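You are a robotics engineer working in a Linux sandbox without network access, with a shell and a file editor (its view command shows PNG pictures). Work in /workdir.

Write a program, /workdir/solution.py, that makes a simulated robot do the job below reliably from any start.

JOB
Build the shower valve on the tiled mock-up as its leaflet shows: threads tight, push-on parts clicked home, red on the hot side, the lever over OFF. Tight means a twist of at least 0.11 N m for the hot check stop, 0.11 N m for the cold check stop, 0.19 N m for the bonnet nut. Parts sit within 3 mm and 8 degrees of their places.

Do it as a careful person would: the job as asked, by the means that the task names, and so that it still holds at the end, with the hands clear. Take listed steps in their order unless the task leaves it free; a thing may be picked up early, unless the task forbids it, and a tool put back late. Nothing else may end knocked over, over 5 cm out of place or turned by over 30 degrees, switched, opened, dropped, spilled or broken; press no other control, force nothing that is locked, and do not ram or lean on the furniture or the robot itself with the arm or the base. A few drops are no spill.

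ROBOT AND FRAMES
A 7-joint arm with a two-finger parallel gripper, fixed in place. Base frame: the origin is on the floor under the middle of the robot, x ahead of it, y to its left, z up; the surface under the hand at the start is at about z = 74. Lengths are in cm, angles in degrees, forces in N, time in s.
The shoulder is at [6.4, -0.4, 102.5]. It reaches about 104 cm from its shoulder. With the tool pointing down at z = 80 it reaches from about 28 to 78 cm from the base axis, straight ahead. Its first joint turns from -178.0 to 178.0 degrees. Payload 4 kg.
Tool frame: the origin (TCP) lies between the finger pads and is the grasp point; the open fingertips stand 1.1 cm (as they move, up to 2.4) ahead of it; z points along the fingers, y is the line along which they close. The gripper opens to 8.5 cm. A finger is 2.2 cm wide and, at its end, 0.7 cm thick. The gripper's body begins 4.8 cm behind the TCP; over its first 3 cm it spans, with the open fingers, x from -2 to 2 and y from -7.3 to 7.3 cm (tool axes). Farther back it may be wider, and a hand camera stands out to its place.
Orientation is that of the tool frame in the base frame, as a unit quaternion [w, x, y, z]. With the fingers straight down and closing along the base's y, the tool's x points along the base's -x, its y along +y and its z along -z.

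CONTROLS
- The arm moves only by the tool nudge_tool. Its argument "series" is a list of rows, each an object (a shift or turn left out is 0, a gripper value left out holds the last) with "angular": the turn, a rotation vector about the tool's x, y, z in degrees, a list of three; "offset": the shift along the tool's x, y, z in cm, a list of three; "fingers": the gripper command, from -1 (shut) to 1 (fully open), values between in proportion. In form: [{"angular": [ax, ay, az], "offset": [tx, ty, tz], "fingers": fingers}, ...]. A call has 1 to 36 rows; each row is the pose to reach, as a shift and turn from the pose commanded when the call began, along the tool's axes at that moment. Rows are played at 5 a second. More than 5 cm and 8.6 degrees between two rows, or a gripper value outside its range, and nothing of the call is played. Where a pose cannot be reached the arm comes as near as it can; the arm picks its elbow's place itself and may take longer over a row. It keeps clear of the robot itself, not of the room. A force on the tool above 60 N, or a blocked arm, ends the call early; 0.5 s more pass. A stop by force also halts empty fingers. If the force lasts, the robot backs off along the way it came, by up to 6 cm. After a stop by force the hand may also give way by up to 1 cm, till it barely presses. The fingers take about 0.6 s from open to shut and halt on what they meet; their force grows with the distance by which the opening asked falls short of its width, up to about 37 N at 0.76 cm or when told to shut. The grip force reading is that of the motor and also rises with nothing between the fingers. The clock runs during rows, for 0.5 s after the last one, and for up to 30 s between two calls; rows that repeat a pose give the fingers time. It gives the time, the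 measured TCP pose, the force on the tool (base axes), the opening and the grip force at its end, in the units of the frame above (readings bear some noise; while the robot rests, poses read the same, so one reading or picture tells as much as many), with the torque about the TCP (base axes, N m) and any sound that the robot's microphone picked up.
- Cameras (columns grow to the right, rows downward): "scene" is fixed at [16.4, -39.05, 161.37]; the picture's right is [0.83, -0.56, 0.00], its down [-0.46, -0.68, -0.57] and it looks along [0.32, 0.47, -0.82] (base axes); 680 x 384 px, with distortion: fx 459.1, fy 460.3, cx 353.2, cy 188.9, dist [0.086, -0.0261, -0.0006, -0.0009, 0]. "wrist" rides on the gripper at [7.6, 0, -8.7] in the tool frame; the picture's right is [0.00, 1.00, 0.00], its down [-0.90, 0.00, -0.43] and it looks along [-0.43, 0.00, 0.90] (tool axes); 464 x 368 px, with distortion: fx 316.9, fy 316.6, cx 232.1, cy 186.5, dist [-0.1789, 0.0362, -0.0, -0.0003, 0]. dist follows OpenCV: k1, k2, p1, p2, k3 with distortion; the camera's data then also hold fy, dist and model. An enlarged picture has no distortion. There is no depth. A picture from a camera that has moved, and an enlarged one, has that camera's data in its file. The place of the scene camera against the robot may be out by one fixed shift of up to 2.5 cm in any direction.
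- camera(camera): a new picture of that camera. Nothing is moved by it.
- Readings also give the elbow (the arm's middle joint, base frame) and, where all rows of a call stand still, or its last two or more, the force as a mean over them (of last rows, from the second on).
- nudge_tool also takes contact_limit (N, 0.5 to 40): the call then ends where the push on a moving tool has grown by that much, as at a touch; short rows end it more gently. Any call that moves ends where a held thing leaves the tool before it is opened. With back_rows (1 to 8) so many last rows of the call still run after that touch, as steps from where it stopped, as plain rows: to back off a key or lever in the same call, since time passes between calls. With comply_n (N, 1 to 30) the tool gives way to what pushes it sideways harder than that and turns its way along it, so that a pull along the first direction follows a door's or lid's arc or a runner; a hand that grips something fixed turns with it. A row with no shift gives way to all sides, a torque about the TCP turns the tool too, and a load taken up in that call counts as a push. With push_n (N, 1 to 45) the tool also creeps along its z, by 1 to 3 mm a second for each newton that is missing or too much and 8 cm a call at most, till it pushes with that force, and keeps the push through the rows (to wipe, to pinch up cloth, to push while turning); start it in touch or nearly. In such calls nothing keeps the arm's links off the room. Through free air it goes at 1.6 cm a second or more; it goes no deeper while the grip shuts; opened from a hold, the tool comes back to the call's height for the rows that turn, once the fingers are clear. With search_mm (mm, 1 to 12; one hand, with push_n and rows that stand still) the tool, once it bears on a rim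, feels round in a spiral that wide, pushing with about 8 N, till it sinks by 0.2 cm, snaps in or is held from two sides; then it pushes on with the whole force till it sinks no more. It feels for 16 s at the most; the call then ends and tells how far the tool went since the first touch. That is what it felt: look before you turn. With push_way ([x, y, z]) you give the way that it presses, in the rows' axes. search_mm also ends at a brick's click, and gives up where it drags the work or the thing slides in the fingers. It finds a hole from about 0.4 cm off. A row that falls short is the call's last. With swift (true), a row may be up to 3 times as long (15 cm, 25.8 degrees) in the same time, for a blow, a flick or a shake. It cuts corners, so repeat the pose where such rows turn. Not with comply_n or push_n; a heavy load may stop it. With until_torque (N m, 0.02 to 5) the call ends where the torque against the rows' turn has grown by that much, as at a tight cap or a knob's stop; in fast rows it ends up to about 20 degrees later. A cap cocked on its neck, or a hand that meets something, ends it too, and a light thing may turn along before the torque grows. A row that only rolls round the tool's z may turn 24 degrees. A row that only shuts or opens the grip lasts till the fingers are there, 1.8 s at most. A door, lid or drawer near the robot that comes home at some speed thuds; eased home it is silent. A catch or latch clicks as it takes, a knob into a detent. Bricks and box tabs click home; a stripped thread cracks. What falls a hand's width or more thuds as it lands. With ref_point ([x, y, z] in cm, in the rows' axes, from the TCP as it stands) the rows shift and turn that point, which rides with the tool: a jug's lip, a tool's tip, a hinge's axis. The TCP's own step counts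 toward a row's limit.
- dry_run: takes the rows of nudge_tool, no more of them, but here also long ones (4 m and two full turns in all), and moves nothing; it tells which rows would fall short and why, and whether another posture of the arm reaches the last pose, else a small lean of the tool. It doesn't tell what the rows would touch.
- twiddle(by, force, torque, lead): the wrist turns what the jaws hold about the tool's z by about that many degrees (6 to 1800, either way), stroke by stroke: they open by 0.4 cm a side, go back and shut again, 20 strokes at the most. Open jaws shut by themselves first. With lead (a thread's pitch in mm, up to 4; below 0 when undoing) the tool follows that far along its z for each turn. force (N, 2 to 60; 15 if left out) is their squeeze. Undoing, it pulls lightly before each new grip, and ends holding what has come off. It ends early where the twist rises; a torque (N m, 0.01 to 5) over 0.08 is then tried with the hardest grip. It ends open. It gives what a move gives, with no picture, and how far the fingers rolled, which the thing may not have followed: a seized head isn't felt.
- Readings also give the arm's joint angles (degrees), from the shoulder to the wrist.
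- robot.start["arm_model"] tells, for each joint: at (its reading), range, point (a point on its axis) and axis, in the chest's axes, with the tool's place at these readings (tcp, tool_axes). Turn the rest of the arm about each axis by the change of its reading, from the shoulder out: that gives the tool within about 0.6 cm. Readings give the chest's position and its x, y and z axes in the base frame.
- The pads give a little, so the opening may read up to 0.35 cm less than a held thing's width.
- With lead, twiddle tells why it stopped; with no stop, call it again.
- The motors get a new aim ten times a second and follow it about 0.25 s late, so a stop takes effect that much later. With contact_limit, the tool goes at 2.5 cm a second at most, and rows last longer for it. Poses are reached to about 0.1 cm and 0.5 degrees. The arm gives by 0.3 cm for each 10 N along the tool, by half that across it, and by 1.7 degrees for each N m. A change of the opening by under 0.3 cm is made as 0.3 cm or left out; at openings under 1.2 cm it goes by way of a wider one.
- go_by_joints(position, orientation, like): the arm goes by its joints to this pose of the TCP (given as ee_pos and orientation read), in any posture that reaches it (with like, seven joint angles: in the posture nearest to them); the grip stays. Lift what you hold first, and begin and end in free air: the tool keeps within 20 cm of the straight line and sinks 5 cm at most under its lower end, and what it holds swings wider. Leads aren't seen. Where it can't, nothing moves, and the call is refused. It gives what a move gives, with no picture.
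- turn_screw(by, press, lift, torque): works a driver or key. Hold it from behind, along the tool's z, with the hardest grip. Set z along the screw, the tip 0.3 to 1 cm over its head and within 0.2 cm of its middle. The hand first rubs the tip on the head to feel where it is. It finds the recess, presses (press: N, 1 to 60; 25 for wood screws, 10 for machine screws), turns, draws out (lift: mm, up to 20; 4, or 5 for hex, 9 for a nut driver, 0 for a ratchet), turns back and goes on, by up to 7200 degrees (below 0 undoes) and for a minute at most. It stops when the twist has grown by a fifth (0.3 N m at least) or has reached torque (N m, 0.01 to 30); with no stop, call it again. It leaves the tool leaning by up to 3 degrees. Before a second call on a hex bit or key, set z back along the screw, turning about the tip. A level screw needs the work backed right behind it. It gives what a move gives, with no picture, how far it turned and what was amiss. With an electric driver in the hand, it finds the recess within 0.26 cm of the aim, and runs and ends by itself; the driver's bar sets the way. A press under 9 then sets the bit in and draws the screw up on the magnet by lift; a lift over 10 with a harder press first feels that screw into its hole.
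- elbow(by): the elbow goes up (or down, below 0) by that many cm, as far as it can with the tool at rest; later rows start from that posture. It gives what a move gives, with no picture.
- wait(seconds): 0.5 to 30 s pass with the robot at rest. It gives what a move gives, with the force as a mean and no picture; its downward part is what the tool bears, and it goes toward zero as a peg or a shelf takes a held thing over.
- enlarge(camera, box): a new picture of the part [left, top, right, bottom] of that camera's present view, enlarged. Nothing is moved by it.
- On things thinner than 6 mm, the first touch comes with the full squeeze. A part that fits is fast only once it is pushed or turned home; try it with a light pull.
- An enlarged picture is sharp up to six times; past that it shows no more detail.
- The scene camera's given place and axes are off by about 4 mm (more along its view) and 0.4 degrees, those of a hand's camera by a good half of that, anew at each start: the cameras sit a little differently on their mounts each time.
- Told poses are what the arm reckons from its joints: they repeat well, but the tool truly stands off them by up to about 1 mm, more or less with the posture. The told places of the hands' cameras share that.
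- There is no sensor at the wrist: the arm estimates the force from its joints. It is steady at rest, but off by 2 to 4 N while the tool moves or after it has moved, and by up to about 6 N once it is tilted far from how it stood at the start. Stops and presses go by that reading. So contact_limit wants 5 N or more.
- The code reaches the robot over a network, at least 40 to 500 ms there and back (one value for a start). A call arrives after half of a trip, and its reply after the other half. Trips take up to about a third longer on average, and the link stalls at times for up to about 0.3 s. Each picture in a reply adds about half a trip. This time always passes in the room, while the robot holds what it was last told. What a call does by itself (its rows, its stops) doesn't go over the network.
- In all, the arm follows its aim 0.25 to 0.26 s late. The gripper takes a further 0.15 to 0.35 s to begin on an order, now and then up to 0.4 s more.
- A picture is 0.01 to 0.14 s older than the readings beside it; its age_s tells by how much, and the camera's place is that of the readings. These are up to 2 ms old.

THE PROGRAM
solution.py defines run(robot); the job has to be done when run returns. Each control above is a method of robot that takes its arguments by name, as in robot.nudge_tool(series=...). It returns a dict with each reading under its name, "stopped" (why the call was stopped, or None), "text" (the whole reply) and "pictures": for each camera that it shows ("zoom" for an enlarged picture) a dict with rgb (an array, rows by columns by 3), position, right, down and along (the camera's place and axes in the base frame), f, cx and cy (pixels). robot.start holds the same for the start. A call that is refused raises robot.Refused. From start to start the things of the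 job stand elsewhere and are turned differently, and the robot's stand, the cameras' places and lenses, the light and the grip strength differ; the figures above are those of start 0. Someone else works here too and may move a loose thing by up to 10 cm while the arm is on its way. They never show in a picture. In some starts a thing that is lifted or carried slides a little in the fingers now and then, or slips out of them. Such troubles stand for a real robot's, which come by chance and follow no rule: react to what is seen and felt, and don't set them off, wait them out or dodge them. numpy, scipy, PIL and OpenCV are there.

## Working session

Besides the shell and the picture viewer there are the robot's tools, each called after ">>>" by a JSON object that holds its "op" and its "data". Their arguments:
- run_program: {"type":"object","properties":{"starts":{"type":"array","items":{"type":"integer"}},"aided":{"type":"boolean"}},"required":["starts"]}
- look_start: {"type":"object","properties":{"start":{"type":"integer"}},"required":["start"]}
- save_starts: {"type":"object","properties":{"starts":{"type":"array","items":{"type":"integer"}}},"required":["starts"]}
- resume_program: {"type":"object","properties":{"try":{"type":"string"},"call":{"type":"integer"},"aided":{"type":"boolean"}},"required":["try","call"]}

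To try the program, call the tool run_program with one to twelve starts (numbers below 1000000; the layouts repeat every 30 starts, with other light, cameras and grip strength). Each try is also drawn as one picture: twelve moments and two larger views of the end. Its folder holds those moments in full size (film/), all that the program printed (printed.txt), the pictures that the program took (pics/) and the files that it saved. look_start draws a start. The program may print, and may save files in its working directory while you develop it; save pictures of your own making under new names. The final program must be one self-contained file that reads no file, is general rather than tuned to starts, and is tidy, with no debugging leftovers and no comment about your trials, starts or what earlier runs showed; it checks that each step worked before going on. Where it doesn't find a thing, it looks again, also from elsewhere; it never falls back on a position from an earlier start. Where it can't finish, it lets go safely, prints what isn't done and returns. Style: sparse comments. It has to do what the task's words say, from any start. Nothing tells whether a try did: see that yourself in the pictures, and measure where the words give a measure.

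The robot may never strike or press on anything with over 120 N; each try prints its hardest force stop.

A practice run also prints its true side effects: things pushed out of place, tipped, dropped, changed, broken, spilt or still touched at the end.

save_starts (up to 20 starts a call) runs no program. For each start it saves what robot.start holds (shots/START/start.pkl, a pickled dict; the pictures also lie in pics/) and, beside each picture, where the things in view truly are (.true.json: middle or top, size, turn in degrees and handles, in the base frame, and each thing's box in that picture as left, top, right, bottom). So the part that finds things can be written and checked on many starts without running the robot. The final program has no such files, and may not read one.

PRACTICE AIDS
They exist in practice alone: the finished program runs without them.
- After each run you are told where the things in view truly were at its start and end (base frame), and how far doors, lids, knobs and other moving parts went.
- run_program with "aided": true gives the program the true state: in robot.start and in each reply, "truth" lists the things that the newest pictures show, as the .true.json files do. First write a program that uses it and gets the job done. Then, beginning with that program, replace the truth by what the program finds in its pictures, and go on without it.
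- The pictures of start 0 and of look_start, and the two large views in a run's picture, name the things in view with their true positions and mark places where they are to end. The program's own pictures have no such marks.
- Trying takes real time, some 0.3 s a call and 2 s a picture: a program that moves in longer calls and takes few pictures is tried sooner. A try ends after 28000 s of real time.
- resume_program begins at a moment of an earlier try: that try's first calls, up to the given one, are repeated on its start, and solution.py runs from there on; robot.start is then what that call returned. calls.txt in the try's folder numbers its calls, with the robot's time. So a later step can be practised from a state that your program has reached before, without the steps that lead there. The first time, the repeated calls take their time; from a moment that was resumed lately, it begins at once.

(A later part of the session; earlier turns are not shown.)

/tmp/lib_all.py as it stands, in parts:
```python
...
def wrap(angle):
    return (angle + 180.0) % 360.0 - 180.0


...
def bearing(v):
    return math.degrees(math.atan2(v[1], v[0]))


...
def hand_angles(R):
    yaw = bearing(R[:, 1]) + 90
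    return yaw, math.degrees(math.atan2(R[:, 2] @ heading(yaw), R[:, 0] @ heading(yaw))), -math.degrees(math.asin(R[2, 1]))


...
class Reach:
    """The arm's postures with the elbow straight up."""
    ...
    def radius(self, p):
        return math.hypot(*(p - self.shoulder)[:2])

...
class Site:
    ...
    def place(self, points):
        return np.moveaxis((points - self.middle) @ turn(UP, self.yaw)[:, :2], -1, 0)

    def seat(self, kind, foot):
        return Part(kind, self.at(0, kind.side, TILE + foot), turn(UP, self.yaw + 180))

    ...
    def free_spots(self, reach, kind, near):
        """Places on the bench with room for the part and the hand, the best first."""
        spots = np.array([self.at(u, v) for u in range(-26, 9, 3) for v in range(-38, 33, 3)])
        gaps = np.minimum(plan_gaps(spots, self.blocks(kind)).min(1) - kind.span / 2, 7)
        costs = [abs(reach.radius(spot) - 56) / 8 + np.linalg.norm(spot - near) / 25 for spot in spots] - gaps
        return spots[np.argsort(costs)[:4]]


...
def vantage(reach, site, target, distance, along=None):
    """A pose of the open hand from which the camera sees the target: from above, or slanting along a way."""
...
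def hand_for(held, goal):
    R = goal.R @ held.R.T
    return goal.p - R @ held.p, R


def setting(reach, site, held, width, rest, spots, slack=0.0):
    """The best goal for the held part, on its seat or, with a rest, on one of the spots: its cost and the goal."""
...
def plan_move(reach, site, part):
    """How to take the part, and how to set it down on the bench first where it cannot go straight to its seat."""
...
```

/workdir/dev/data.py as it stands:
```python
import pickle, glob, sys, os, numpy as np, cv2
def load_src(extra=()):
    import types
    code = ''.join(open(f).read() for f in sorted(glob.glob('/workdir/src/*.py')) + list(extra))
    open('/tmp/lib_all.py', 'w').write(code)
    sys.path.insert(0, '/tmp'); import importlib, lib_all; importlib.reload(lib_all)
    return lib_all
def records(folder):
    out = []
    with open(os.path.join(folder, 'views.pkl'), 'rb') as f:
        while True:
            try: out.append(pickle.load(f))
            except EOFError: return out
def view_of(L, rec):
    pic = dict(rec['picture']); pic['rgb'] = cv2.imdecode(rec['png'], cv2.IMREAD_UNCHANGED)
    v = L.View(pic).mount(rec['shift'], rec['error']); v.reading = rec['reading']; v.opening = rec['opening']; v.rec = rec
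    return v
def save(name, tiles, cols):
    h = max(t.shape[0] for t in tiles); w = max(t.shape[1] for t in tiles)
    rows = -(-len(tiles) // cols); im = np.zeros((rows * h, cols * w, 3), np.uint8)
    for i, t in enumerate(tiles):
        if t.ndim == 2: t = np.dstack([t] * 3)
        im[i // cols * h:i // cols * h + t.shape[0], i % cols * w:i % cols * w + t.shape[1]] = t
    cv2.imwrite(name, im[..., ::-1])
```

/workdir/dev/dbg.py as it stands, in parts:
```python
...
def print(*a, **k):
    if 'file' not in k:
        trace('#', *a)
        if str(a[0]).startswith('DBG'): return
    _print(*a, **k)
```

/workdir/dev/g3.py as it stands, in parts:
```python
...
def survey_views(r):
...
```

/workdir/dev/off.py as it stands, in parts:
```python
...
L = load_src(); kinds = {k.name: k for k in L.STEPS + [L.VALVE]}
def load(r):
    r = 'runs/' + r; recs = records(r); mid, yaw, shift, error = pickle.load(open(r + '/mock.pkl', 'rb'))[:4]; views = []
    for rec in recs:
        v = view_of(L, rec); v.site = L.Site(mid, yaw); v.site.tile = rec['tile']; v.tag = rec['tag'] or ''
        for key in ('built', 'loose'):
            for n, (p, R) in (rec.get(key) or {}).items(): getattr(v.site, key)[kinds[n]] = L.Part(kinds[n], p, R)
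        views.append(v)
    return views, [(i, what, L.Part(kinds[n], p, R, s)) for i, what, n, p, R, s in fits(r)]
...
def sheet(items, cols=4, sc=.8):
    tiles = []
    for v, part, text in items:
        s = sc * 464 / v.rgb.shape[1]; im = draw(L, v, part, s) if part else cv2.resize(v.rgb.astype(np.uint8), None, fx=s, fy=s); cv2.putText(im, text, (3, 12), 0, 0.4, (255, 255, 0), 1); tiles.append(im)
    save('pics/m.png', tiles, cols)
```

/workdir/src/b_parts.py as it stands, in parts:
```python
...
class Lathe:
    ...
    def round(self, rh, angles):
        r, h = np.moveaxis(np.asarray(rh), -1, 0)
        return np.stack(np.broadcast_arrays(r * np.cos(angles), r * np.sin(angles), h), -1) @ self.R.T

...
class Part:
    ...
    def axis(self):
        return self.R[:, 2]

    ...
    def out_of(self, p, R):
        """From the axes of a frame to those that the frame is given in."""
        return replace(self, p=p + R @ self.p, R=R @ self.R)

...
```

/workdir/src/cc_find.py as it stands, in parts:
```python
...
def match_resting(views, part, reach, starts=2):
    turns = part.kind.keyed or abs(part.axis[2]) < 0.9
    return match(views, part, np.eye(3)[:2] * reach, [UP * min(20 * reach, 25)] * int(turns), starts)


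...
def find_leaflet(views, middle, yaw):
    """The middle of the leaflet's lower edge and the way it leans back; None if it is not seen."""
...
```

```bash
cd /workdir && cat src/f_job.py; cat dev/dbg.py
```

```text
# ---------------------------------------------------------------- the job

SEARCH_ORDER = [PLATE, CARTRIDGE, NUT, RING, HOT_STOP, COLD_STOP, CAP, LEVER, SLEEVE, SPLINE]
SURVEY = [(8, -30), (-22, -30), (-22, -2), (-20, 26), (10, 26), (8, -3)]
WIDER_SURVEY = [(-8, 34), (-8, 10), (-32, 12), (-32, -16), (-8, -18), (-8, -46), (20, -40), (16, -14), (18, 14), (22, 36)]
GOOD = 0.33


class Job:
    def __init__(self, robot):
        self.robot, self.arm = robot, Arm(robot)
        self.reach = self.arm.reach
        self.site = None
        self.doubted = []

    def go(self, p, R, margin=2.0):
        held = self.arm.load and self.arm.load.kind
        self.arm.travel(p, R, self.site.blocks(held), margin)

    def view_from(self, pose, target=None, size=None):
        self.go(*pose)
        if self.arm.width < 8.2:
            self.arm.fingers(8.5)
        return self.arm.look(self.site, target, size)

    def close_view(self, part, along=None):
        span = part.kind.span
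        return self.view_from(vantage(self.reach, self.site, part.middle, max(20, 1.7 * span), along), part.middle, span + 5)

    def overview(self, target):
        pose = camera_pose(target, 42, self.site.yaw, LENS_TILT)
        if strain(self.reach, *pose, hand_balls(8.5), self.site.blocks(), 3) > 2:
            pose = vantage(self.reach, self.site, target, 38)
        return self.view_from(pose)

    # -------- finding things

    def find_mockup(self):
        arm, scene = self.arm, View(self.robot.start["pictures"]["scene"])
        arm.rise(103)
        arm.untangle()
        score, middle, yaw = spot_mockup(scene)
        aims = [middle] * int(score > 0.5) + [at_height(self.reach.shoulder + 58 * heading(a), TILE) for a in (0, -45, 45)]
        for aim in aims:
            try:
                arm.travel(*camera_pose(aim, 34, self.reach.azimuth(aim) + 90, 0), Site(aim, 0).mockup)
                score, middle, yaw = spot_mockup(arm.look(None))
                if score > 0.6:
                    return self.calibrate(middle, yaw)
            except Trouble as trouble:
                print(f"looking for the mock-up: {trouble}")
        raise GiveUp("the mock-up was not found")

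    def calibrate(self, middle, yaw):
        arm, self.site = self.arm, Site(middle, yaw)
        TAG[0] = "calib"  # DBG
        views = [self.view_from(camera_pose(self.site.at(u, v, TILE), distance, yaw + roll, tilt))
                 for u, v, distance, roll, tilt in [(0, 0, 26, 90, 0), (1, 9, 15, 90, 0), (1, -9, 15, 90, 0), (-4, -14, 36, 0, 20),
                                                    (0, 0, 24, 0, 0), (-4, 14, 36, 0, 20), (1, 9, 15, -90, 0), (1, -9, 15, -90, 0)]]
        middle, yaw, arm.shift, arm.error = fit_mockup(views, middle, yaw)
        pickle.dump((middle, yaw, arm.shift, arm.error), open("mock.pkl", "wb"))  # DBG
        self.site = Site(middle, yaw)
        spots = np.array([self.site.at(u, v, TILE) for u in (-6, 6) for v in (-6, -3, 3, 6)])
        self.site.tile = np.median([sample(view.log, view.project(spots)) for view in views[3:6]], axis=(0, 1))

    def candidates(self, view, kind, rests, levels):
        found = [part for level in levels for rest in rests
                 for part in sightings(view, kind, rest, level, self.site.open_at(level, kind))]
        return [part for part in found if not self.ruled_out(part)]

    def ruled_out(self, part):
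        others = [other for other in self.site.loose.values() if other.kind not in (part.kind, PLATE)]
        return any(np.linalg.norm(other.middle - part.middle) < 1.6 for other in others + self.doubted)

    def survey(self):
        """Looks over the bench for the leaflet and the parts, and closer at those that are not plain to see."""
        site, unsure = self.site, []
        TAG[0] = "survey"  # DBG
        views = [self.overview(site.at(u, v)) for u, v in SURVEY]
        site.leaflet = find_leaflet(views, site.middle, site.yaw)

        def best_place(kind):
            found = [part for view in views for part in self.candidates(view, kind, kind.rests[:1], [BENCH])]
            return max(found, default=None, key=lambda part: part.score * sum(
                other.score ** 2 for other in found if np.linalg.norm(other.middle - part.middle) < 1))

        for kind in SEARCH_ORDER:
            part = best_place(kind)
            log_part("survey", kind, part)  # DBG
            if part and (part.score > 1.5 * GOOD or part.evidence > 12):
                site.loose[kind] = part
            else:
                unsure.append(kind)
        site.loose.update((kind, part) for kind in unsure if (part := best_place(kind)))
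        for kind in unsure:
            try:
                self.locate(kind, site.middle)
            except (GiveUp, Trouble) as trouble:
                print(f"survey: {trouble}")

    def inspect(self, guess):
        """Two close looks at where the part should be; gives it as it lies there, or None."""
        kind, level = guess.kind, min(self.site.levels(), key=lambda z: abs(z - guess.hull[:, 2].min()))
        TAG[0] = "inspect " + kind.name  # DBG
        views = [self.close_view(guess)]
        found = self.candidates(views[0], kind, kind.rests, [level]) + [match_resting(views, guess, 0.6)]
        if level > BENCH:
            found.append(match_free(views, guess, 1, 30))
        part = likeliest(found)
        log_part("first", kind, part, found)  # DBG
        if part.score < 0.8 * GOOD:
            return None
        if kind.span < 8:
            rests = [(rest, yaw) for rest in kind.rests for yaw in (range(0, 360, 45) if rest == LYING else [0])]
            found += [match_resting(views, kind.resting(rest, part.middle, yaw, level), 1.0, 1) for rest, yaw in rests]
            part = likeliest(found)
        views.append(self.close_view(part, part.axis))
        found = [other for other in found if np.linalg.norm(other.middle - part.middle) < 2 and other.score > 0.4 * part.score]
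        found = [match_resting(views, other, 0.6, 1) for other in distinct(found)]
        part = likeliest(found)
        if level > BENCH or part.score < 1.5 * GOOD:
            leaning = likeliest(match_free(views, other, 2.5, 30) for other in distinct(found)[:3])
            found.append(leaning)  # DBG
            if leaning.evidence > 1.15 * part.evidence + 2 and np.abs(leaning.hull - part.hull)[:, 2].max() > 0.4:
                part = leaning
        log_part("inspect", kind, part, found)  # DBG
        return part if part.score > GOOD else None

    def locate(self, kind, near):
        """Finds the part: where it was last, then round about there, then all over the bench."""
        site, self.doubted = self.site, []
        last = site.loose.get(kind)
        part = last and self.inspect(last)
        if not part:
            site.loose.pop(kind, None)
            near = at_height(last.middle if last else near, BENCH)
            aims = [near]
            for places in (SURVEY, WIDER_SURVEY):
                aims += sorted((site.at(u, v) for u, v in places), key=lambda p: np.linalg.norm(p - near))
            part = self.search(kind, aims)
        site.loose[kind] = part
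        return part

    def search(self, kind, aims):
        for aim in aims:
            try:
                TAG[0] = "search " + kind.name  # DBG
                found = self.candidates(self.overview(aim), kind, kind.rests, self.site.levels())
                TAG[0] = "zoom " + kind.name  # DBG
                found = [match_resting([self.arm.look(self.site, guess.middle, kind.span + 5)], guess, 0.6)
                         for guess in distinct(found)[:4] if guess.score > 0.7 * GOOD]
                for guess in distinct(found):
                    log_part("sight", kind, guess)  # DBG
                    if guess.score > 0.9 * GOOD and not self.ruled_out(guess):
                        part = self.inspect(guess)
                        if part:
                            return part
                        self.doubted.append(guess)
            except Trouble as trouble:
                print(f"looking for the {kind.name}: {trouble}")
                self.back_off()
        raise GiveUp(f"the {kind.name} was not found")

    # -------- moving parts

    def pick(self, part):
        """Takes the part; tells how it is to be set down first, if it cannot go straight to its seat."""
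        arm, kind = self.arm, part.kind
        for _ in range(3):
            grasp, rest = plan_move(self.reach, self.site, part)
            tips = moved(hand_balls(grasp.opening), grasp.p, grasp.R)[:12, 2].min()
            back = grasp.away * (part.hull[:, 2].max() + 1.2 - tips) / grasp.away[2]
            self.go(grasp.p + back, grasp.R, margin=1.0)
            arm.fingers(grasp.opening)
            TAG[0] = "hover " + kind.name  # DBG
            seen = match_resting([arm.look(self.site, part.middle, kind.span + 3)], part, 0.8)
            log_part("hover", kind, seen)  # DBG
            if seen.score < 0.6 * GOOD + 0.2 * part.score:
                raise Trouble("it is not where it was")
            self.site.loose[kind] = seen
            swing = turn(UP, bearing(seen.axis) - bearing(part.axis) if abs(part.axis[2]) < 0.9 else 0)
            p, R = seen.middle + swing @ (grasp.p - part.middle), swing @ grasp.R
            shift, part = np.abs(seen.hull - part.hull).max(), seen
            if shift < 0.6:
                break
        arm.settle(p + back, R)
        if arm.touch(p, step=0.5):
            raise Trouble("the fingers met something on their way down")
        arm.settle(p, R)
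        arm.fingers(0)
        if abs(arm.width - grasp.width + 0.05) > 0.35:
            raise Trouble(f"the jaws closed to {arm.width:.1f} cm")
        arm.load, arm.held_width, arm.sounds = grasp.held, arm.width, ""
        if kind.keyed:
            spin = angle_about(grasp.held.axis, grasp.held.R[:, 0], part.into(p, R).R[:, 0])
            arm.load = grasp.held.shifted(0, grasp.held.axis * spin)
        del self.site.loose[kind]
        if arm.line(arm.p + UP * 2.5, step=0.8, contact_limit=30):
            self.let_go()
            raise Trouble("it does not lift")
        return rest

    def see_load(self):
        """Measures how the part sits in the fingers; tells whether it has shifted there."""
        arm, held = self.arm, self.arm.load
        TAG[0] = "held " + held.kind.name  # DBG
        view = arm.look(self.site, held.out_of(arm.p, arm.R).middle, held.kind.span + 3.5)
        part, jaws = held.out_of(*view.tool), view.tool[1][:, 1]
        across = unit(np.cross(jaws, part.middle - view.origin))
        frame, spin = np.array([across, jaws, np.cross(across, jaws)]), [part.axis * 10] * held.kind.keyed
        near = match([view], part, frame * [[0.3], [0.1], [0.08]], [jaws * 3] + spin)
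        far = match([view], part, frame * [[1.8], [0.1], [1.5]], [jaws * 35] + spin, starts=5)
        log_held(held, view, near.into(*view.tool), far.into(*view.tool))  # DBG
        slid = np.linalg.norm(far.middle - part.middle) > 0.35 or far.axis @ part.axis < 0.997
        seen = far if slid and far.evidence > 1.15 * near.evidence + 0.5 else near
        if seen.score > 0.8 * GOOD:
            arm.load = seen.into(*view.tool)
        return np.abs(arm.load.hull - held.hull).max() > 0.35

    def foot(self):
        return self.arm.load.out_of(*self.arm.measured()).p[2]

    def lower(self, goal, lift):
        """Brings the held part over the goal and lowers it from there till it touches."""
        p, R = hand_for(self.arm.load, goal)
        self.arm.settle(p + UP * lift, R)
        self.arm.touch(p - UP * 0.25, step=0.3)

    def let_go(self):
        arm = self.arm
        part = self.site.loose[arm.load.kind] = arm.load.out_of(*arm.measured())
        arm.release(arm.held_width + 0.9)
        return part

    def goal(self, rest):
        arm = self.arm
        spots = self.site.free_spots(self.reach, arm.load.kind, arm.p)
        goals = (setting(self.reach, self.site, arm.load, arm.held_width, rest, spots, slack)[1] for slack in (0, 0.35))
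        return next((goal for goal in goals if goal), None)

    def set_down(self, rest):
        """Puts the held part on the bench: in this rest if the hand allows it, else in another or just as it is held."""
        arm, kind = self.arm, self.arm.load.kind
        for _ in range(3):
            goal = self.goal(rest) or self.goal(UPRIGHT) or self.goal(kind.lying)
            if goal is None:
                spot = self.site.free_spots(self.reach, kind, arm.p)[0]
                goal = arm.load.out_of(spot + UP * arm.balls()[:, 2].max(), hand_axes(self.reach.azimuth(spot)))
            p, R = hand_for(arm.load, goal)
            self.go(p + UP * 2, R, margin=1.5)
            if not self.see_load():
                break
        self.lower(goal, 2)
        self.let_go()
        arm.line(arm.p + UP * (kind.height + 1), step=1.5)

    def bring_over_seat(self, lift):
        """Gives the goal that the part then hangs over; None if the hand holds it in a way that does not allow that."""
        arm, site = self.arm, self.site
        for _ in range(3):
            goal = self.goal(None)
            if goal is None:
                break
            p, R = hand_for(arm.load, goal)
            p, (u, v) = p + UP * lift, site.place(arm.p)
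            beside = p + heading(site.yaw) * math.copysign(8, u)
            if PLATE not in site.built and max(abs(u), abs(v)) > TILE_HALF and arm.load.kind.span < 4:
                if strain(self.reach, beside, R, arm.balls(), site.blocks()) < 2:
                    self.go(beside, R, margin=1.5)
            self.go(p, R, margin=0.9)
            if not self.see_load():
                break
        return goal

    def set_in(self):
        """Sets the held part on its seat and lets go; False if it does not go in."""
        arm, site, kind = self.arm, self.site, self.arm.load.kind
        entry, clear = TILE + kind.entry, site.top + 1.0
        for reach in (3, 4, 5):
            goal = self.bring_over_seat(clear - entry)
            if goal is None:
                return False
            self.lower(goal, clear - entry)
            print("DBG short", round(self.foot() - entry, 2), arm.sounds)
            if self.foot() > entry + 0.3:
                arm.call("nudge_tool", series=[{"offset": [0, 0, 0]}] * 3, push_n=14, search_mm=reach, push_way=(-arm.R[2]).tolist())
                print("DBG searched", round(self.foot() - entry, 2), arm.sounds)
            if self.foot() <= entry + 0.3:
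                self.let_go()
                return True
            arm.rise(arm.p[2] + clear - self.foot())
        return False

    # -------- making parts fast

    def stand_over(self, kind, opening, tips):
        """The upright hand's pose over the seated part, with its fingertips at this height when at this opening."""
        site = self.site
        p = at_height(site.seat(kind, 0).p, tips + fingertip(opening))
        blocks, now = np.vstack([site.blocks(kind), *site.built[kind].blocks(1)]), hand_angles(self.arm.R)[0]
        yaw = min(now + np.arange(-180, 180, 15),
                  key=lambda a: abs(a - now) / 200 + strain(self.reach, p, hand_axes(a), hand_balls(opening), blocks))
        return p, hand_axes(yaw)

    def hover(self, p, R, opening):
        arm, p = self.arm, at_height(p, self.site.top + 3.2)
        arm.rise(p[2])
        self.go(p, R, margin=0.5)
        if abs(arm.width - opening) > 0.3:
            arm.fingers(opening)
        arm.settle(p, R)

    def screw(self, kind, by, torque):
        """Turns the seated part; tells whether the twist rose to the torque."""
        arm, width = self.arm, kind.grips[0][2]
        p, R = self.stand_over(kind, width, TILE + kind.entry + kind.floor + 0.3)
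        if np.linalg.norm(rotvec(R @ arm.R.T)) > 6 or np.linalg.norm(arm.p - p) > 1.5:
            self.hover(p, R, width + 1.2)
            if arm.touch(p, step=0.5):
                raise Trouble("the fingers met something on their way down")
        arm.settle(p, R)
        for _ in range(3):
            reply = arm.call("twiddle", by=by, lead=math.copysign(1.5, by), torque=torque)
            print("DBG twiddle", round(p[2] - arm.p[2], 2), reply["stopped"], reply["text"].splitlines()[-1][:200])
            if reply["stopped"] or by < 0:
                break
        if arm.width < width + 0.4:
            arm.fingers(width + 0.9)
        arm.rise(self.site.top + 3.2)
        return "rose to the torque" in str(reply["stopped"])

    def press(self, kind, forces):
        """Feels for the seated part with the fingertips and bears on it; gives the height of its foot over the tile."""
        arm, (opening, height) = self.arm, kind.press
        p, R = self.stand_over(kind, opening, TILE + kind.entry + height + 0.6)
        self.hover(p, R, opening)
        above = TILE + height + fingertip(arm.width)
        arm.touch(at_height(p, above + kind.home - 0.7), step=0.3)
        foot = arm.measured()[0][2] - above
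        print("DBG touch", round(foot, 2))
        if forces and kind.home - 0.4 < foot < kind.entry + 0.45:
            foot = arm.push(forces) - above
            print("DBG foot", round(foot, 2))
        arm.rise(self.site.top + 3.2)
        return foot

    def fasten(self, kind):
        """Screws or presses the seated part home and checks that it is there."""
        arm, site = self.arm, self.site
        site.built[kind] = site.seat(kind, kind.entry)
        del site.loose[kind]
        if kind.keyed:
            arm.rise(site.top + 3.2)
            TAG[0] = "twist " + kind.name  # DBG
            seen = match_resting([self.close_view(site.built[kind])], site.built[kind], 0.6)
            log_part("twist", kind, seen)  # DBG
            if seen.score > GOOD and site.twist(seen) > 4.5:
                raise Trouble(f"it is turned by {site.twist(seen):.0f} degrees")
        tight = not kind.torque or self.screw(kind, 1500, kind.torque)
        foot = self.press(kind, () if kind.torque else (15, 25, 35, 45, 54) if kind.clicks else (10, 20))
        home = abs(foot - kind.home) < 0.25
        if kind.torque and not (tight and home):
            if foot < kind.entry + 0.4:
                self.screw(kind, -1200, 2 * kind.torque)
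            raise Trouble("it did not come tight at its place")
        if not home or kind.clicks and "snap" not in arm.sounds:
            raise Trouble("it did not go home")
        site.built[kind] = site.seat(kind, kind.home)

    def back_off(self):
        arm = self.arm
        arm.p, arm.R = arm.measured()
        try:
            if arm.load is None and arm.reply["grip_force"] > 5 and arm.width > 0.5:
                arm.fingers(arm.width + 1)
            arm.rise(arm.p[2] + 4)
        except Trouble as trouble:
            print(f"backing off: {trouble}")

    def install(self, kind):
        arm, site, near, tries_on_seat = self.arm, self.site, self.site.middle, 0
        for _ in range(14):
            try:
                if arm.load is not None:
                    self.set_down(UPRIGHT)
                part = self.locate(kind, near)
                if tries_on_seat > 1 or not site.seats(part):
                    rest, tries_on_seat = self.pick(part), 0
                    if rest or not self.set_in():
                        self.set_down(rest or UPRIGHT)
                        continue
                tries_on_seat += 1
                return self.fasten(kind)
            except Trouble as trouble:
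                print(f"{kind.name}: {trouble}")
                near = arm.measured()[0]
                if kind in site.built:
                    site.loose[kind] = site.built.pop(kind)
                self.back_off()
        raise GiveUp(f"the {kind.name} would not go in")

    def withdraw(self):
        """Puts down what is still held and takes the hand away from the work."""
        arm = self.arm
        for _ in range(2):
            try:
                if arm.load is not None:
                    self.set_down(UPRIGHT)
                if self.site:
                    p = self.site.at(-18, 0, 104)
                    self.go(p, hand_axes(self.reach.azimuth(p)))
                return
            except Trouble as trouble:
                print(f"withdrawing: {trouble}")
                self.back_off()


def run(robot):
    robot = Spy(robot)  # DBG
    job, to_do = Job(robot), list(STEPS)
    try:
        job.find_mockup()
        job.survey()
        while to_do:
            print("DBG ==", to_do[0].name, job.arm.reply["time_s"])
            job.install(to_do[0])
            to_do.pop(0)
    except (GiveUp, Trouble) as reason:
        print(f"Stopped: {reason}. Not done: {', '.join(kind.name for kind in to_do)}.")
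    else:
        print("The valve is built.")
    job.withdraw()


import pickle, time
LOG = {"views": [], "calls": []}
def trace(*a):
    with open('trace.txt', 'a') as f: print(*a, file=f)
def log_call(arm, name, arguments):
    r = arm.reply
    ex = [l[:260] for l in r['text'].split('\n') if not l.startswith(('time_s','ee_pos','orientation','contact_force','torque','gripper_w','grip_force','joint','elbow','chest','mean force'))]
    a = {k: v for k, v in arguments.items() if k not in ('series', 'position', 'orientation', 'like', 'push_way')}
    trace(' ', r['time_s'], name[:5], len(arguments.get('series', [])), a or '', r['ee_pos'], np.round(hand_angles(arm.measured()[1]), 1).tolist(), 'F', r['contact_force'], 'w', r['gripper_width'], 'j', np.round(r['joint angles']).astype(int).tolist(), ex or '')
TAG = [None]
LAST = {}
def log_view(arm, view, picture):
    held = arm.load and (arm.load.kind.name, arm.load.p, arm.load.R)
    rec = dict(picture={k: v for k, v in picture.items() if k != 'rgb'}, png=cv2.imencode('.png', picture['rgb'])[1], reading=view.reading, opening=view.opening, shift=arm.shift, error=arm.error, tag=TAG[0], truth=LAST.get('truth'), t=arm.reply['time_s'], held=held, tile=view.site and view.site.tile, built=view.site and {k.name: (b.p, b.R) for k, b in view.site.built.items()}, loose=view.site and {k.name: (b.p, b.R) for k, b in view.site.loose.items()})
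    with open('views.pkl', 'ab') as f: pickle.dump(rec, f)
    LOG['views'].append(0)
    trace('  view', len(LOG['views']) - 1, TAG[0])
def true_of(kind):
    for t in LAST.get('all', {}).values():
        if t['name'].endswith(kind.name): return t
def log_part(what, kind, part, found=()):
    t = true_of(kind); s = ''
    if part:
        with open('fits.pkl', 'ab') as f: pickle.dump((len(LOG['views']) - 1, what, kind.name, part.p, part.R, part.score), f)
        s = f"{part.score:.2f}/{part.evidence:.1f} at {part.middle.round(2)} tip {math.degrees(math.acos(np.clip(part.axis[2], -1, 1))):.0f} yaw {bearing(part.R[:, 0] if kind.keyed else part.axis):.0f}"
        s += ' others ' + str(sorted({(round(f.evidence), round(f.score, 2), round(float(f.axis[2])), round(bearing(f.axis) / 30) * 30 * (abs(f.axis[2]) < .5).item()) for f in found}, reverse=True)[1:5]).replace(' ', '') if found else ''
    trace('*', what, kind.name, s, '| true', t and (t['centre'], t['yaw'], t['tilt']))
def log_held(held, view, *fits):
    for f in fits:
        with open('fits.pkl', 'ab') as g: pickle.dump((len(LOG['views']) - 1, 'held', f.kind.name, f.p, f.R, f.score), g)
    t = true_of(held.kind)
    trace('* held', held.kind.name, *[f"{f.score:.2f}/{f.evidence:.1f} d {(f.middle - held.middle).round(2)} w {rotvec(f.R @ held.R.T).round(1)}" for f in fits], 'at', fits[0].out_of(*view.tool).middle.round(2), '| true', t and (t['centre'], t['yaw'], t['tilt']))
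class Spy:
    def __init__(s, robot): s._r = robot; s.start = robot.start; s.Refused = robot.Refused; s._note(robot.start)
    def _note(s, r):
        LAST['truth'] = r.get('truth')
        for t in r.get('truth') or []: LAST.setdefault('all', {})[t['name']] = t
    def __getattr__(s, n):
        f = getattr(s._r, n)
        def g(**k):
            r = f(**k)
            if r.get('pictures'): s._note(r)
            return r
        return g
_print = print
def print(*a, **k):
    if 'file' not in k:
        trace('#', *a)
        if str(a[0]).startswith('DBG'): return
    _print(*a, **k)
```

```bash
cd /workdir && cat dev/g3.py dev/off.py dev/p1.py dev/sv.py; ls runs | tail -30
```

```text
from off import *
import time
def survey_views(r):
    r = 'runs/' + r; recs = records(r); mid, yaw, shift, error = pickle.load(open(r + '/mock.pkl', 'rb'))[:4]; site = L.Site(mid, yaw); views = []; truth = {}
    for rec in recs:
        rec['shift'], rec['error'] = shift, error
        if rec['tag'] in ('survey', 'calib'):
            v = view_of(L, rec); v.site = site; v.tag = rec['tag']; views.append(v)
            for t in rec['truth'] or []:
                if t['name'] in NAMES: truth[getattr(L, NAMES[t['name']])] = true_part(L, t)
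    spots = np.array([site.at(u, v, L.TILE) for u in (-6, 6) for v in (-6, -3, 3, 6)])
    site.tile = np.median([L.sample(v.log, v.project(spots)) for v in views[3:6] if v.tag == 'calib'] or [L.sample(views[0].log, views[0].project(spots))], axis=(0, 1))
    return site, [v for v in views if v.tag == 'survey'], truth
if __name__ == '__main__':
  for r in sys.argv[1:]:
    site, views, truth = survey_views(r)
    site.leaflet = L.find_leaflet(views, site.middle, site.yaw); out = []
    for k in (L.PLATE, L.SPLINE, L.SLEEVE, L.LEVER):
        site.loose = {kk: p for kk, p in truth.items() if kk is not k}
        found = [p for v in views for p in L.sightings(v, k, k.rests[0], 74., site.open_at(74., k))]
        d = [np.linalg.norm(p.middle - truth[k].middle) for p in found]
        at = max(L.match_resting([v], truth[k], .3).score for v in views)
        out.append(f"{k.name[-6:]} T {max([p.score for p, x in zip(found, d) if x < 1] + [0]):.2f} ({at:.2f}) F {max([p.score for p, x in zip(found, d) if x > 1] + [0]):.2f}")
    print(r, len(views), *out, sep=' | ')
import sys; sys.path.insert(0,'/workdir/dev')
from sv import *
np.set_printoptions(precision=2, suppress=True, linewidth=200)
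L = load_src(); kinds = {k.name: k for k in L.STEPS + [L.VALVE]}
def load(r):
    r = 'runs/' + r; recs = records(r); mid, yaw, shift, error = pickle.load(open(r + '/mock.pkl', 'rb'))[:4]; views = []
    for rec in recs:
        v = view_of(L, rec); v.site = L.Site(mid, yaw); v.site.tile = rec['tile']; v.tag = rec['tag'] or ''
        for key in ('built', 'loose'):
            for n, (p, R) in (rec.get(key) or {}).items(): getattr(v.site, key)[kinds[n]] = L.Part(kinds[n], p, R)
        views.append(v)
    return views, [(i, what, L.Part(kinds[n], p, R, s)) for i, what, n, p, R, s in fits(r)]
RUNS = ['015_start0', '015_start1', '015_start11', '015_start2', '016_start0', '016_start1', '016_start2', '017_start0', '017_start1']
def sheet(items, cols=4, sc=.8):
    tiles = []
    for v, part, text in items:
        s = sc * 464 / v.rgb.shape[1]; im = draw(L, v, part, s) if part else cv2.resize(v.rgb.astype(np.uint8), None, fx=s, fy=s); cv2.putText(im, text, (3, 12), 0, 0.4, (255, 255, 0), 1); tiles.append(im)
    save('pics/m.png', tiles, cols)
import sys, time, json; sys.path.insert(0,'/workdir/dev')
from tr import *
L = load_src()
np.set_printoptions(precision=1, suppress=True, linewidth=200)
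def describe(reach, site, part):
    k = part.kind
    L.vantage(reach, site, part.middle, max(20, 1.7 * k.span), part.axis if abs(part.axis[2]) < .5 else None)
    g, rest = L.plan_move(reach, site, part)
    c, goal = L.setting(reach, site, g.held, g.width, rest)
    p2, R2 = L.hand_for(g.held, goal); a = L.hand_angles(g.R)
    return f"{k.name.split()[-1]} r{reach.radius(g.p):.0f} w{g.width}+{g.opening - g.width:.1f} t{a[1]:.0f}b{a[2]:.0f}>{L.hand_angles(R2)[1]:.0f}" + (f' STAGE{rest[0]}' if rest else '') + f' c{c:.1f}', c, rest
if __name__ == '__main__':
  for r in sorted(glob.glob('runs/011_*') + glob.glob('runs/012_*'))[int(sys.argv[1])::int(sys.argv[2])]:
    views, truth, mid, yaw = load_run(L, r); s = r.split('start')[1]
    reach = L.Reach(pickle.load(open(f'shots/{s}/start.pkl', 'rb')))
    site = L.Site(mid, yaw); site.leaflet = L.find_leaflet([v for v in views if v.tag == 'survey'], mid, yaw)
    site.loose = {p.kind: p for p in truth.values()}
    out = []; t0 = time.time()
    for k in L.STEPS:
        part = site.loose.get(k)
        if part:
            try:
                txt, c, rest = describe(reach, site, part)
                if k in (L.CARTRIDGE, L.SPLINE, L.LEVER) or c > 2.5 or rest: out.append(txt)
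            except L.Trouble as e: out.append(f'{k.name} FAIL {e} {(part.middle - mid) @ L.turn(L.UP, yaw)} r{reach.radius(part.middle):.0f}')
            del site.loose[k]
        site.built[k] = site.seat(k, k.home)
    print(s, '; '.join(out), round(time.time() - t0))
# sv.py cols scale run:view[,view..] ...   (+ for overlay of the logged fit)
import sys; sys.path.insert(0,'/workdir/dev')
from tr import *
def fits(r):
    out = []
    try:
        with open(r + '/fits.pkl', 'rb') as f:
            while True: out.append(pickle.load(f))
    except (EOFError, FileNotFoundError): return out
if __name__ == '__main__':
    L = load_src(); tiles = []; kinds = {k.name: k for k in L.STEPS}
    for a in sys.argv[3:]:
        r, ids = a.split(':'); r = 'runs/' + r; recs = records(r); F = fits(r)
        for i in ids.split(','):
            over = i.endswith('+'); i = int(i.strip('+')); v = view_of(L, recs[i]); sc = float(sys.argv[2]) * 464 / v.rgb.shape[1]
            im = cv2.resize(v.rgb.astype(np.uint8), None, fx=sc, fy=sc, interpolation=cv2.INTER_AREA if sc < 1 else cv2.INTER_CUBIC)
            if over:
                for f in [f for f in F if f[0] == i][-1:]:
                    part = L.Part(kinds[f[2]], f[3], f[4])
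                    if f[1] == 'held': part = part.out_of(*v.tool)
                    draw(L, v, part, sc, im)
            cv2.putText(im, f'{i} {recs[i]["tag"]}', (3, 12), 0, 0.4, (255, 255, 0), 1); tiles.append(im)
    save('pics/m.png', tiles, int(sys.argv[1]))
010_start0
011_start0
011_start11
012_start1
012_start2
012_start3
012_start4
012_start5
012_start6
012_start7
012_start8
013_start0
013_start11
014_start0
014_start11
015_start0
015_start1
015_start11
015_start2
016_start0
016_start1
016_start11
016_start2
017_start0
017_start1
018_start0
019_start0
019_start1
019_start2
019_start3
```

```bash
cd /workdir && cat dev/tr.py && cat > dev/p1.py <<'EOF'
from g3 import *
def describe(reach, site, part):
    k = part.kind
    L.vantage(reach, site, part.middle, max(20, 1.7 * k.span), part.axis if abs(part.axis[2]) < .5 else None)
    g, rest = L.plan_move(reach, site, part)
    c, goal = L.setting(reach, site, g.held, g.width, rest, site.free_spots(reach, k, part.middle))
    p2, R2 = L.hand_for(g.held, goal); a = L.hand_angles(g.R)
    return f"{k.name.split()[-1]} r{reach.radius(g.p):.0f} w{g.width}+{g.opening - g.width:.1f} t{a[1]:.0f}b{a[2]:.0f}>{L.hand_angles(R2)[1]:.0f}" + (f' STAGE{rest[0]}' if rest else '') + f' c{c:.1f}', c, rest
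if __name__ == '__main__':
  for r in sys.argv[1:]:
    site, views, truth = survey_views(r); s = r.split('start')[1]
    reach = L.Reach(pickle.load(open(f'shots/{s}/start.pkl', 'rb')))
    site.leaflet = L.find_leaflet(views, site.middle, site.yaw)
    site.loose = {k: p for k, p in truth.items() if k is not L.VALVE}
    out = []; t0 = time.time()
    for k in L.STEPS:
        part = site.loose.get(k)
        if part:
            try:
                txt, c, rest = describe(reach, site, part)
                if k in (L.CARTRIDGE, L.SPLINE, L.LEVER, L.CAP) or c > 2.5 or rest: out.append(txt)
            except L.Trouble as e: out.append(f'{k.name} FAIL {e} {site.place(part.middle)} r{reach.radius(part.middle):.0f}')
            del site.loose[k]
        site.built[k] = site.seat(k, k.home)
    print(s, '; '.join(out), round(time.time() - t0), flush=True)
EOF
(python3 dev/p1.py 019_start0 019_start1 019_start2 019_start3 012_start4 | grep -v DBG) & (python3 dev/p1.py 012_start5 012_start6 012_start7 012_start8 015_start11 | grep -v DBG); wait
```

```text
from data import *
NAMES = {'hot check stop': 'HOT_STOP', 'cold check stop': 'COLD_STOP', 'mixer cartridge': 'CARTRIDGE', 'bonnet nut': 'NUT', 'scald limit ring': 'RING', 'chrome sleeve': 'SLEEVE', 'shower trim plate': 'PLATE', 'handle spline': 'SPLINE', 'shower lever': 'LEVER', 'index cap': 'CAP'}
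def true_part(L, th):
    k = getattr(L, NAMES[th['name']]); c = np.array(th['centre'], float)
    rest = (90, 0) if th['tilt'] > 45 else (0, 0); yaw = th['yaw']
    if k is L.LEVER: yaw -= 90; c = c - 3.25 * L.heading(yaw)
    if k is L.PLATE: yaw -= 90
    return k.resting(rest, c, yaw, 74.0)
def draw(L, v, part, scale=1, im=None, col=(0,255,0)):
    if im is None: im = cv2.resize(v.rgb.astype(np.uint8), None, fx=scale, fy=scale, interpolation=cv2.INTER_CUBIC)
    e, t, pp, pa = part.seen_from(v.origin)
    for x, y in (v.project(e) + .5) * scale - .5: cv2.circle(im, (int(round(x*4)), int(round(y*4))), 4, col, -1, cv2.LINE_AA, 2)
    return im
def load_run(L, r):
    recs = records(r); mid, yaw, shift, error = pickle.load(open(r + '/mock.pkl', 'rb'))[:4]
    views = []
    for x in recs:
        x['shift'], x['error'] = shift, error
        v = view_of(L, x); v.mockup = np.array([L.block(mid, yaw, 11, 11, 0, L.TILE)]); v.tag = x['tag'] or ''; views.append(v)
    cal = [v for v in views if v.tag == 'calib'][0]
    pts = mid + np.array([[a, b, 0] for a in (-7, 7) for b in (-7, -3, 3, 7)]) @ L.turn(L.UP, yaw).T
    tile = np.median(L.sample(cal.log, cal.project(pts)), 0)
    truth = {}
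    for v in views:
        v.tile = tile
        for t in v.rec['truth'] or []:
            if t['name'] in NAMES: truth[t['name']] = true_part(L, t)
    return views, truth, mid, yaw
5 cartridge r78 w3.5+1.5 t-16b22>74 c3.5; spline r83 w1.8+1.5 t55b-8>-35 c2.0; lever r69 w4.0+1.5 t0b-0>0 c0.0; cap r58 w2.2+1.5 t0b-0>0 c1.7 8
6 cartridge r37 w3.5+1.5 t-24b-0>66 c3.2; spline r40 w1.8+1.5 t-24b-0>66 c3.5; lever r75 w4.0+1.5 t-8b-0>-8 c0.4; cap r54 w2.2+1.5 t0b-0>0 c1.7 7
7 cartridge r60 w3.5+1.5 t-16b-0>74 c3.9; spline r54 w1.8+1.5 t-8b-0>82 c4.7; lever r65 w4.0+1.5 t0b-0>0 c0.0; cap r54 w2.2+1.5 t0b-0>0 c1.7 7
8 cartridge r64 w3.5+1.5 t-24b-0>66 c3.2; spline r72 w1.8+0.7 t16b8>-74 c5.3; lever r75 w4.0+1.5 t16b-0>16 c0.6; cap r70 w2.2+1.5 t0b-0>0 c1.8 7
11 cartridge r69 w0.9+1.5 t-8b-0>82 c4.4; spline r68 w1.8+1.5 t-16b-0>74 c4.2; lever r80 w4.0+1.5 t-24b-0>-24 c1.7; cap r54 w2.2+1.5 t0b-0>0 c1.8 8
0 cartridge r61 w3.5+1.5 t55b-0>-35 c2.0; spline r59 w1.8+1.5 t-16b-0>74 c4.2; lever r73 w4.0+1.5 t16b-0>16 c0.6; cap r75 w2.2+1.5 t16b-0>16 c2.5 8
1 cartridge r67 w3.5+1.5 t-24b-0>66 c3.2; spline r51 w1.8+1.5 t-8b-0>82 c4.7; lever r78 w4.0+1.5 t24b-0>24 c1.9; cap r32 w2.2+1.5 t-8b-0>-8 c2.2 8
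2 cartridge r56 w3.5+1.5 t-16b8>74 c3.5; spline r48 w1.8+1.5 t-8b-0>82 c4.6; lever r83 w4.0+1.5 t0b28>0 c0.0; cap r82 w2.2+1.5 t24b-0>24 c2.8 8
3 cartridge r83 w3.5+1.5 t-16b22>74 c3.5; handle spline FAIL the hand cannot take it where it lies [12.13 -4.65] r74; lever r65 w4.0+1.5 t0b-0>0 c0.0; cap r46 w2.2+1.5 t0b-0>0 c1.8 8
4 cartridge r49 w3.5+1.5 t-16b-8>74 c3.6; spline r40 w1.8+1.5 t-8b8>82 c5.0; lever r77 w4.0+1.5 t-0b15>0 c0.1; cap r46 w2.2+1.5 t0b-0>0 c1.8 8
```

```bash
cd /workdir && cat > dev/g4.py <<'EOF'
from off import *
for r, ids in (('019_start0', (39, 42, 44)), ('019_start2', (40, 44, 48)), ('019_start1', None)):
    views, F = load(r); recs = records('runs/' + r)
    ids = [i for i, v in enumerate(views) if 'plate' in v.tag]
    for i in ids:
        f = [x for x in F if x[0] == i]
        if not f: continue
        part = f[-1][2]
        if f[-1][1] == 'held': part = part.out_of(*views[i].tool)
        t = [t for t in recs[i]['truth'] or [] if 'plate' in t['name']]
        seen = L.match_resting([views[i]], part, 0.6)
        print(r, i, views[i].tag, 'old', round(L.bearing(part.R[:, 0]), 1), 'new', round(L.bearing(seen.R[:, 0]), 1), round(seen.score, 2), 'true', t and L.wrap(t[0]['yaw'] - 90))
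EOF
python3 dev/g4.py
```

```text
019_start0 39 inspect trim plate old -4.5 new -0.2 0.74 true 0.0
019_start0 40 inspect trim plate old -0.3 new -0.2 0.65 true 0.0
019_start0 41 hover trim plate old -0.1 new -0.2 0.73 true 0.0
019_start0 42 held trim plate old 179.2 new -178.0 0.65 true -178.0
019_start0 43 held trim plate old -179.9 new 174.8 0.72 true 175.0
019_start0 44 twist trim plate old 179.4 new 174.2 0.72 true 174.0
019_start2 39 inspect trim plate old 96.9 new 96.9 0.72 true 97.0
019_start2 40 inspect trim plate old 92.8 new 94.0 0.49 true 97.0
019_start2 41 hover trim plate old 98.3 new 98.2 0.51 true 97.0
019_start2 42 hover trim plate old 98.0 new 98.1 0.52 true 97.0
019_start2 43 held trim plate old -179.6 new -180.0 0.57 true 179.0
019_start2 44 twist trim plate old 175.1 new 179.0 0.61 true 179.0
019_start2 45 inspect trim plate old 174.6 new 179.1 0.62 true 179.0
019_start2 46 inspect trim plate old 174.4 new 178.9 0.6 true 179.0
019_start2 47 hover trim plate old 173.8 new 179.2 0.52 true 179.0
019_start2 48 held trim plate old -169.9 new -173.7 0.47 true -175.0
019_start2 49 held trim plate old -179.4 new 175.4 0.53 true 175.0
019_start2 50 twist trim plate old 179.6 new 174.5 0.61 true 175.0
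019_start1 43 inspect trim plate old -155.0 new -150.1 0.57 true -150.0
019_start1 44 inspect trim plate old -154.8 new -149.9 0.46 true -150.0
019_start1 45 hover trim plate old -155.3 new -149.9 0.58 true -150.0
019_start1 46 held trim plate old -174.9 new -175.1 0.5 true -175.0
019_start1 47 held trim plate old 179.8 new 180.0 0.45 true -180.0
019_start1 48 twist trim plate old -179.7 new -179.8 0.55 true -180.0
```

```bash
cd /workdir && cat > dev/g5.py <<'EOF'
from g3 import *
site, views, truth = survey_views('019_start3')
site.leaflet = L.find_leaflet(views, site.middle, site.yaw)
p = truth[L.SPLINE]
print(site.yaw, site.place(p.middle), L.bearing(p.axis) - site.yaw, site.place(site.leaflet[0]), site.leaflet[1] - site.yaw)
for k, q in truth.items(): print(k.name, site.place(q.middle))
sheet([(v, p, str(i)) for i, v in enumerate(views)], 3, 1.2)
EOF
python3 dev/g5.py; cat shots/3/pics/*scene*.true.json | python3 -c "
import json,sys
for t in json.load(sys.stdin)['things'] if False else []: pass
" 2>/dev/null; ls shots/3/pics; python3 - <<'EOF'
import json,glob
for s in range(20):
    T = json.load(open(glob.glob(f'/workdir/shots/{s}/pics/*scene*.true.json')[0]))
    T = T if isinstance(T, list) else T.get('things')
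    import numpy as np
    d = {t['name']: t for t in T}
    if s == 0: print(list(d))
EOF
```

```text
DBG leaflet 0.3 [ 63.2 -68.1  74. ] -132.5
-44.98499137741506 [12.13 -4.65] 179.98499137741504 [18.2 -2. ] 2.5
scald limit ring [-20.75  -4.57]
chrome sleeve [-18.57 -32.5 ]
trim plate [-15.37  22.3 ]
hot check stop [ -0.89 -29.4 ]
cold check stop [  5.19 -18.65]
mixer cartridge [ 13.25 -32.8 ]
bonnet nut [ -7.39 -25.86]
handle spline [12.13 -4.65]
lever [ 3.18 20.23]
index cap [-16.65  -7.54]
000_scene.json
000_scene.png
000_scene.true.json
000_wrist.json
000_wrist.png
000_wrist.true.json
['scald limit ring', 'chrome sleeve', 'shower trim plate', 'hot check stop', 'cold check stop', 'mixer cartridge', 'bonnet nut', 'handle spline', 'shower lever', 'index cap', 'air fill nipple', 'hammer arrestor', 'blue riser pipe', 'test gauge', 'red riser pipe']
```

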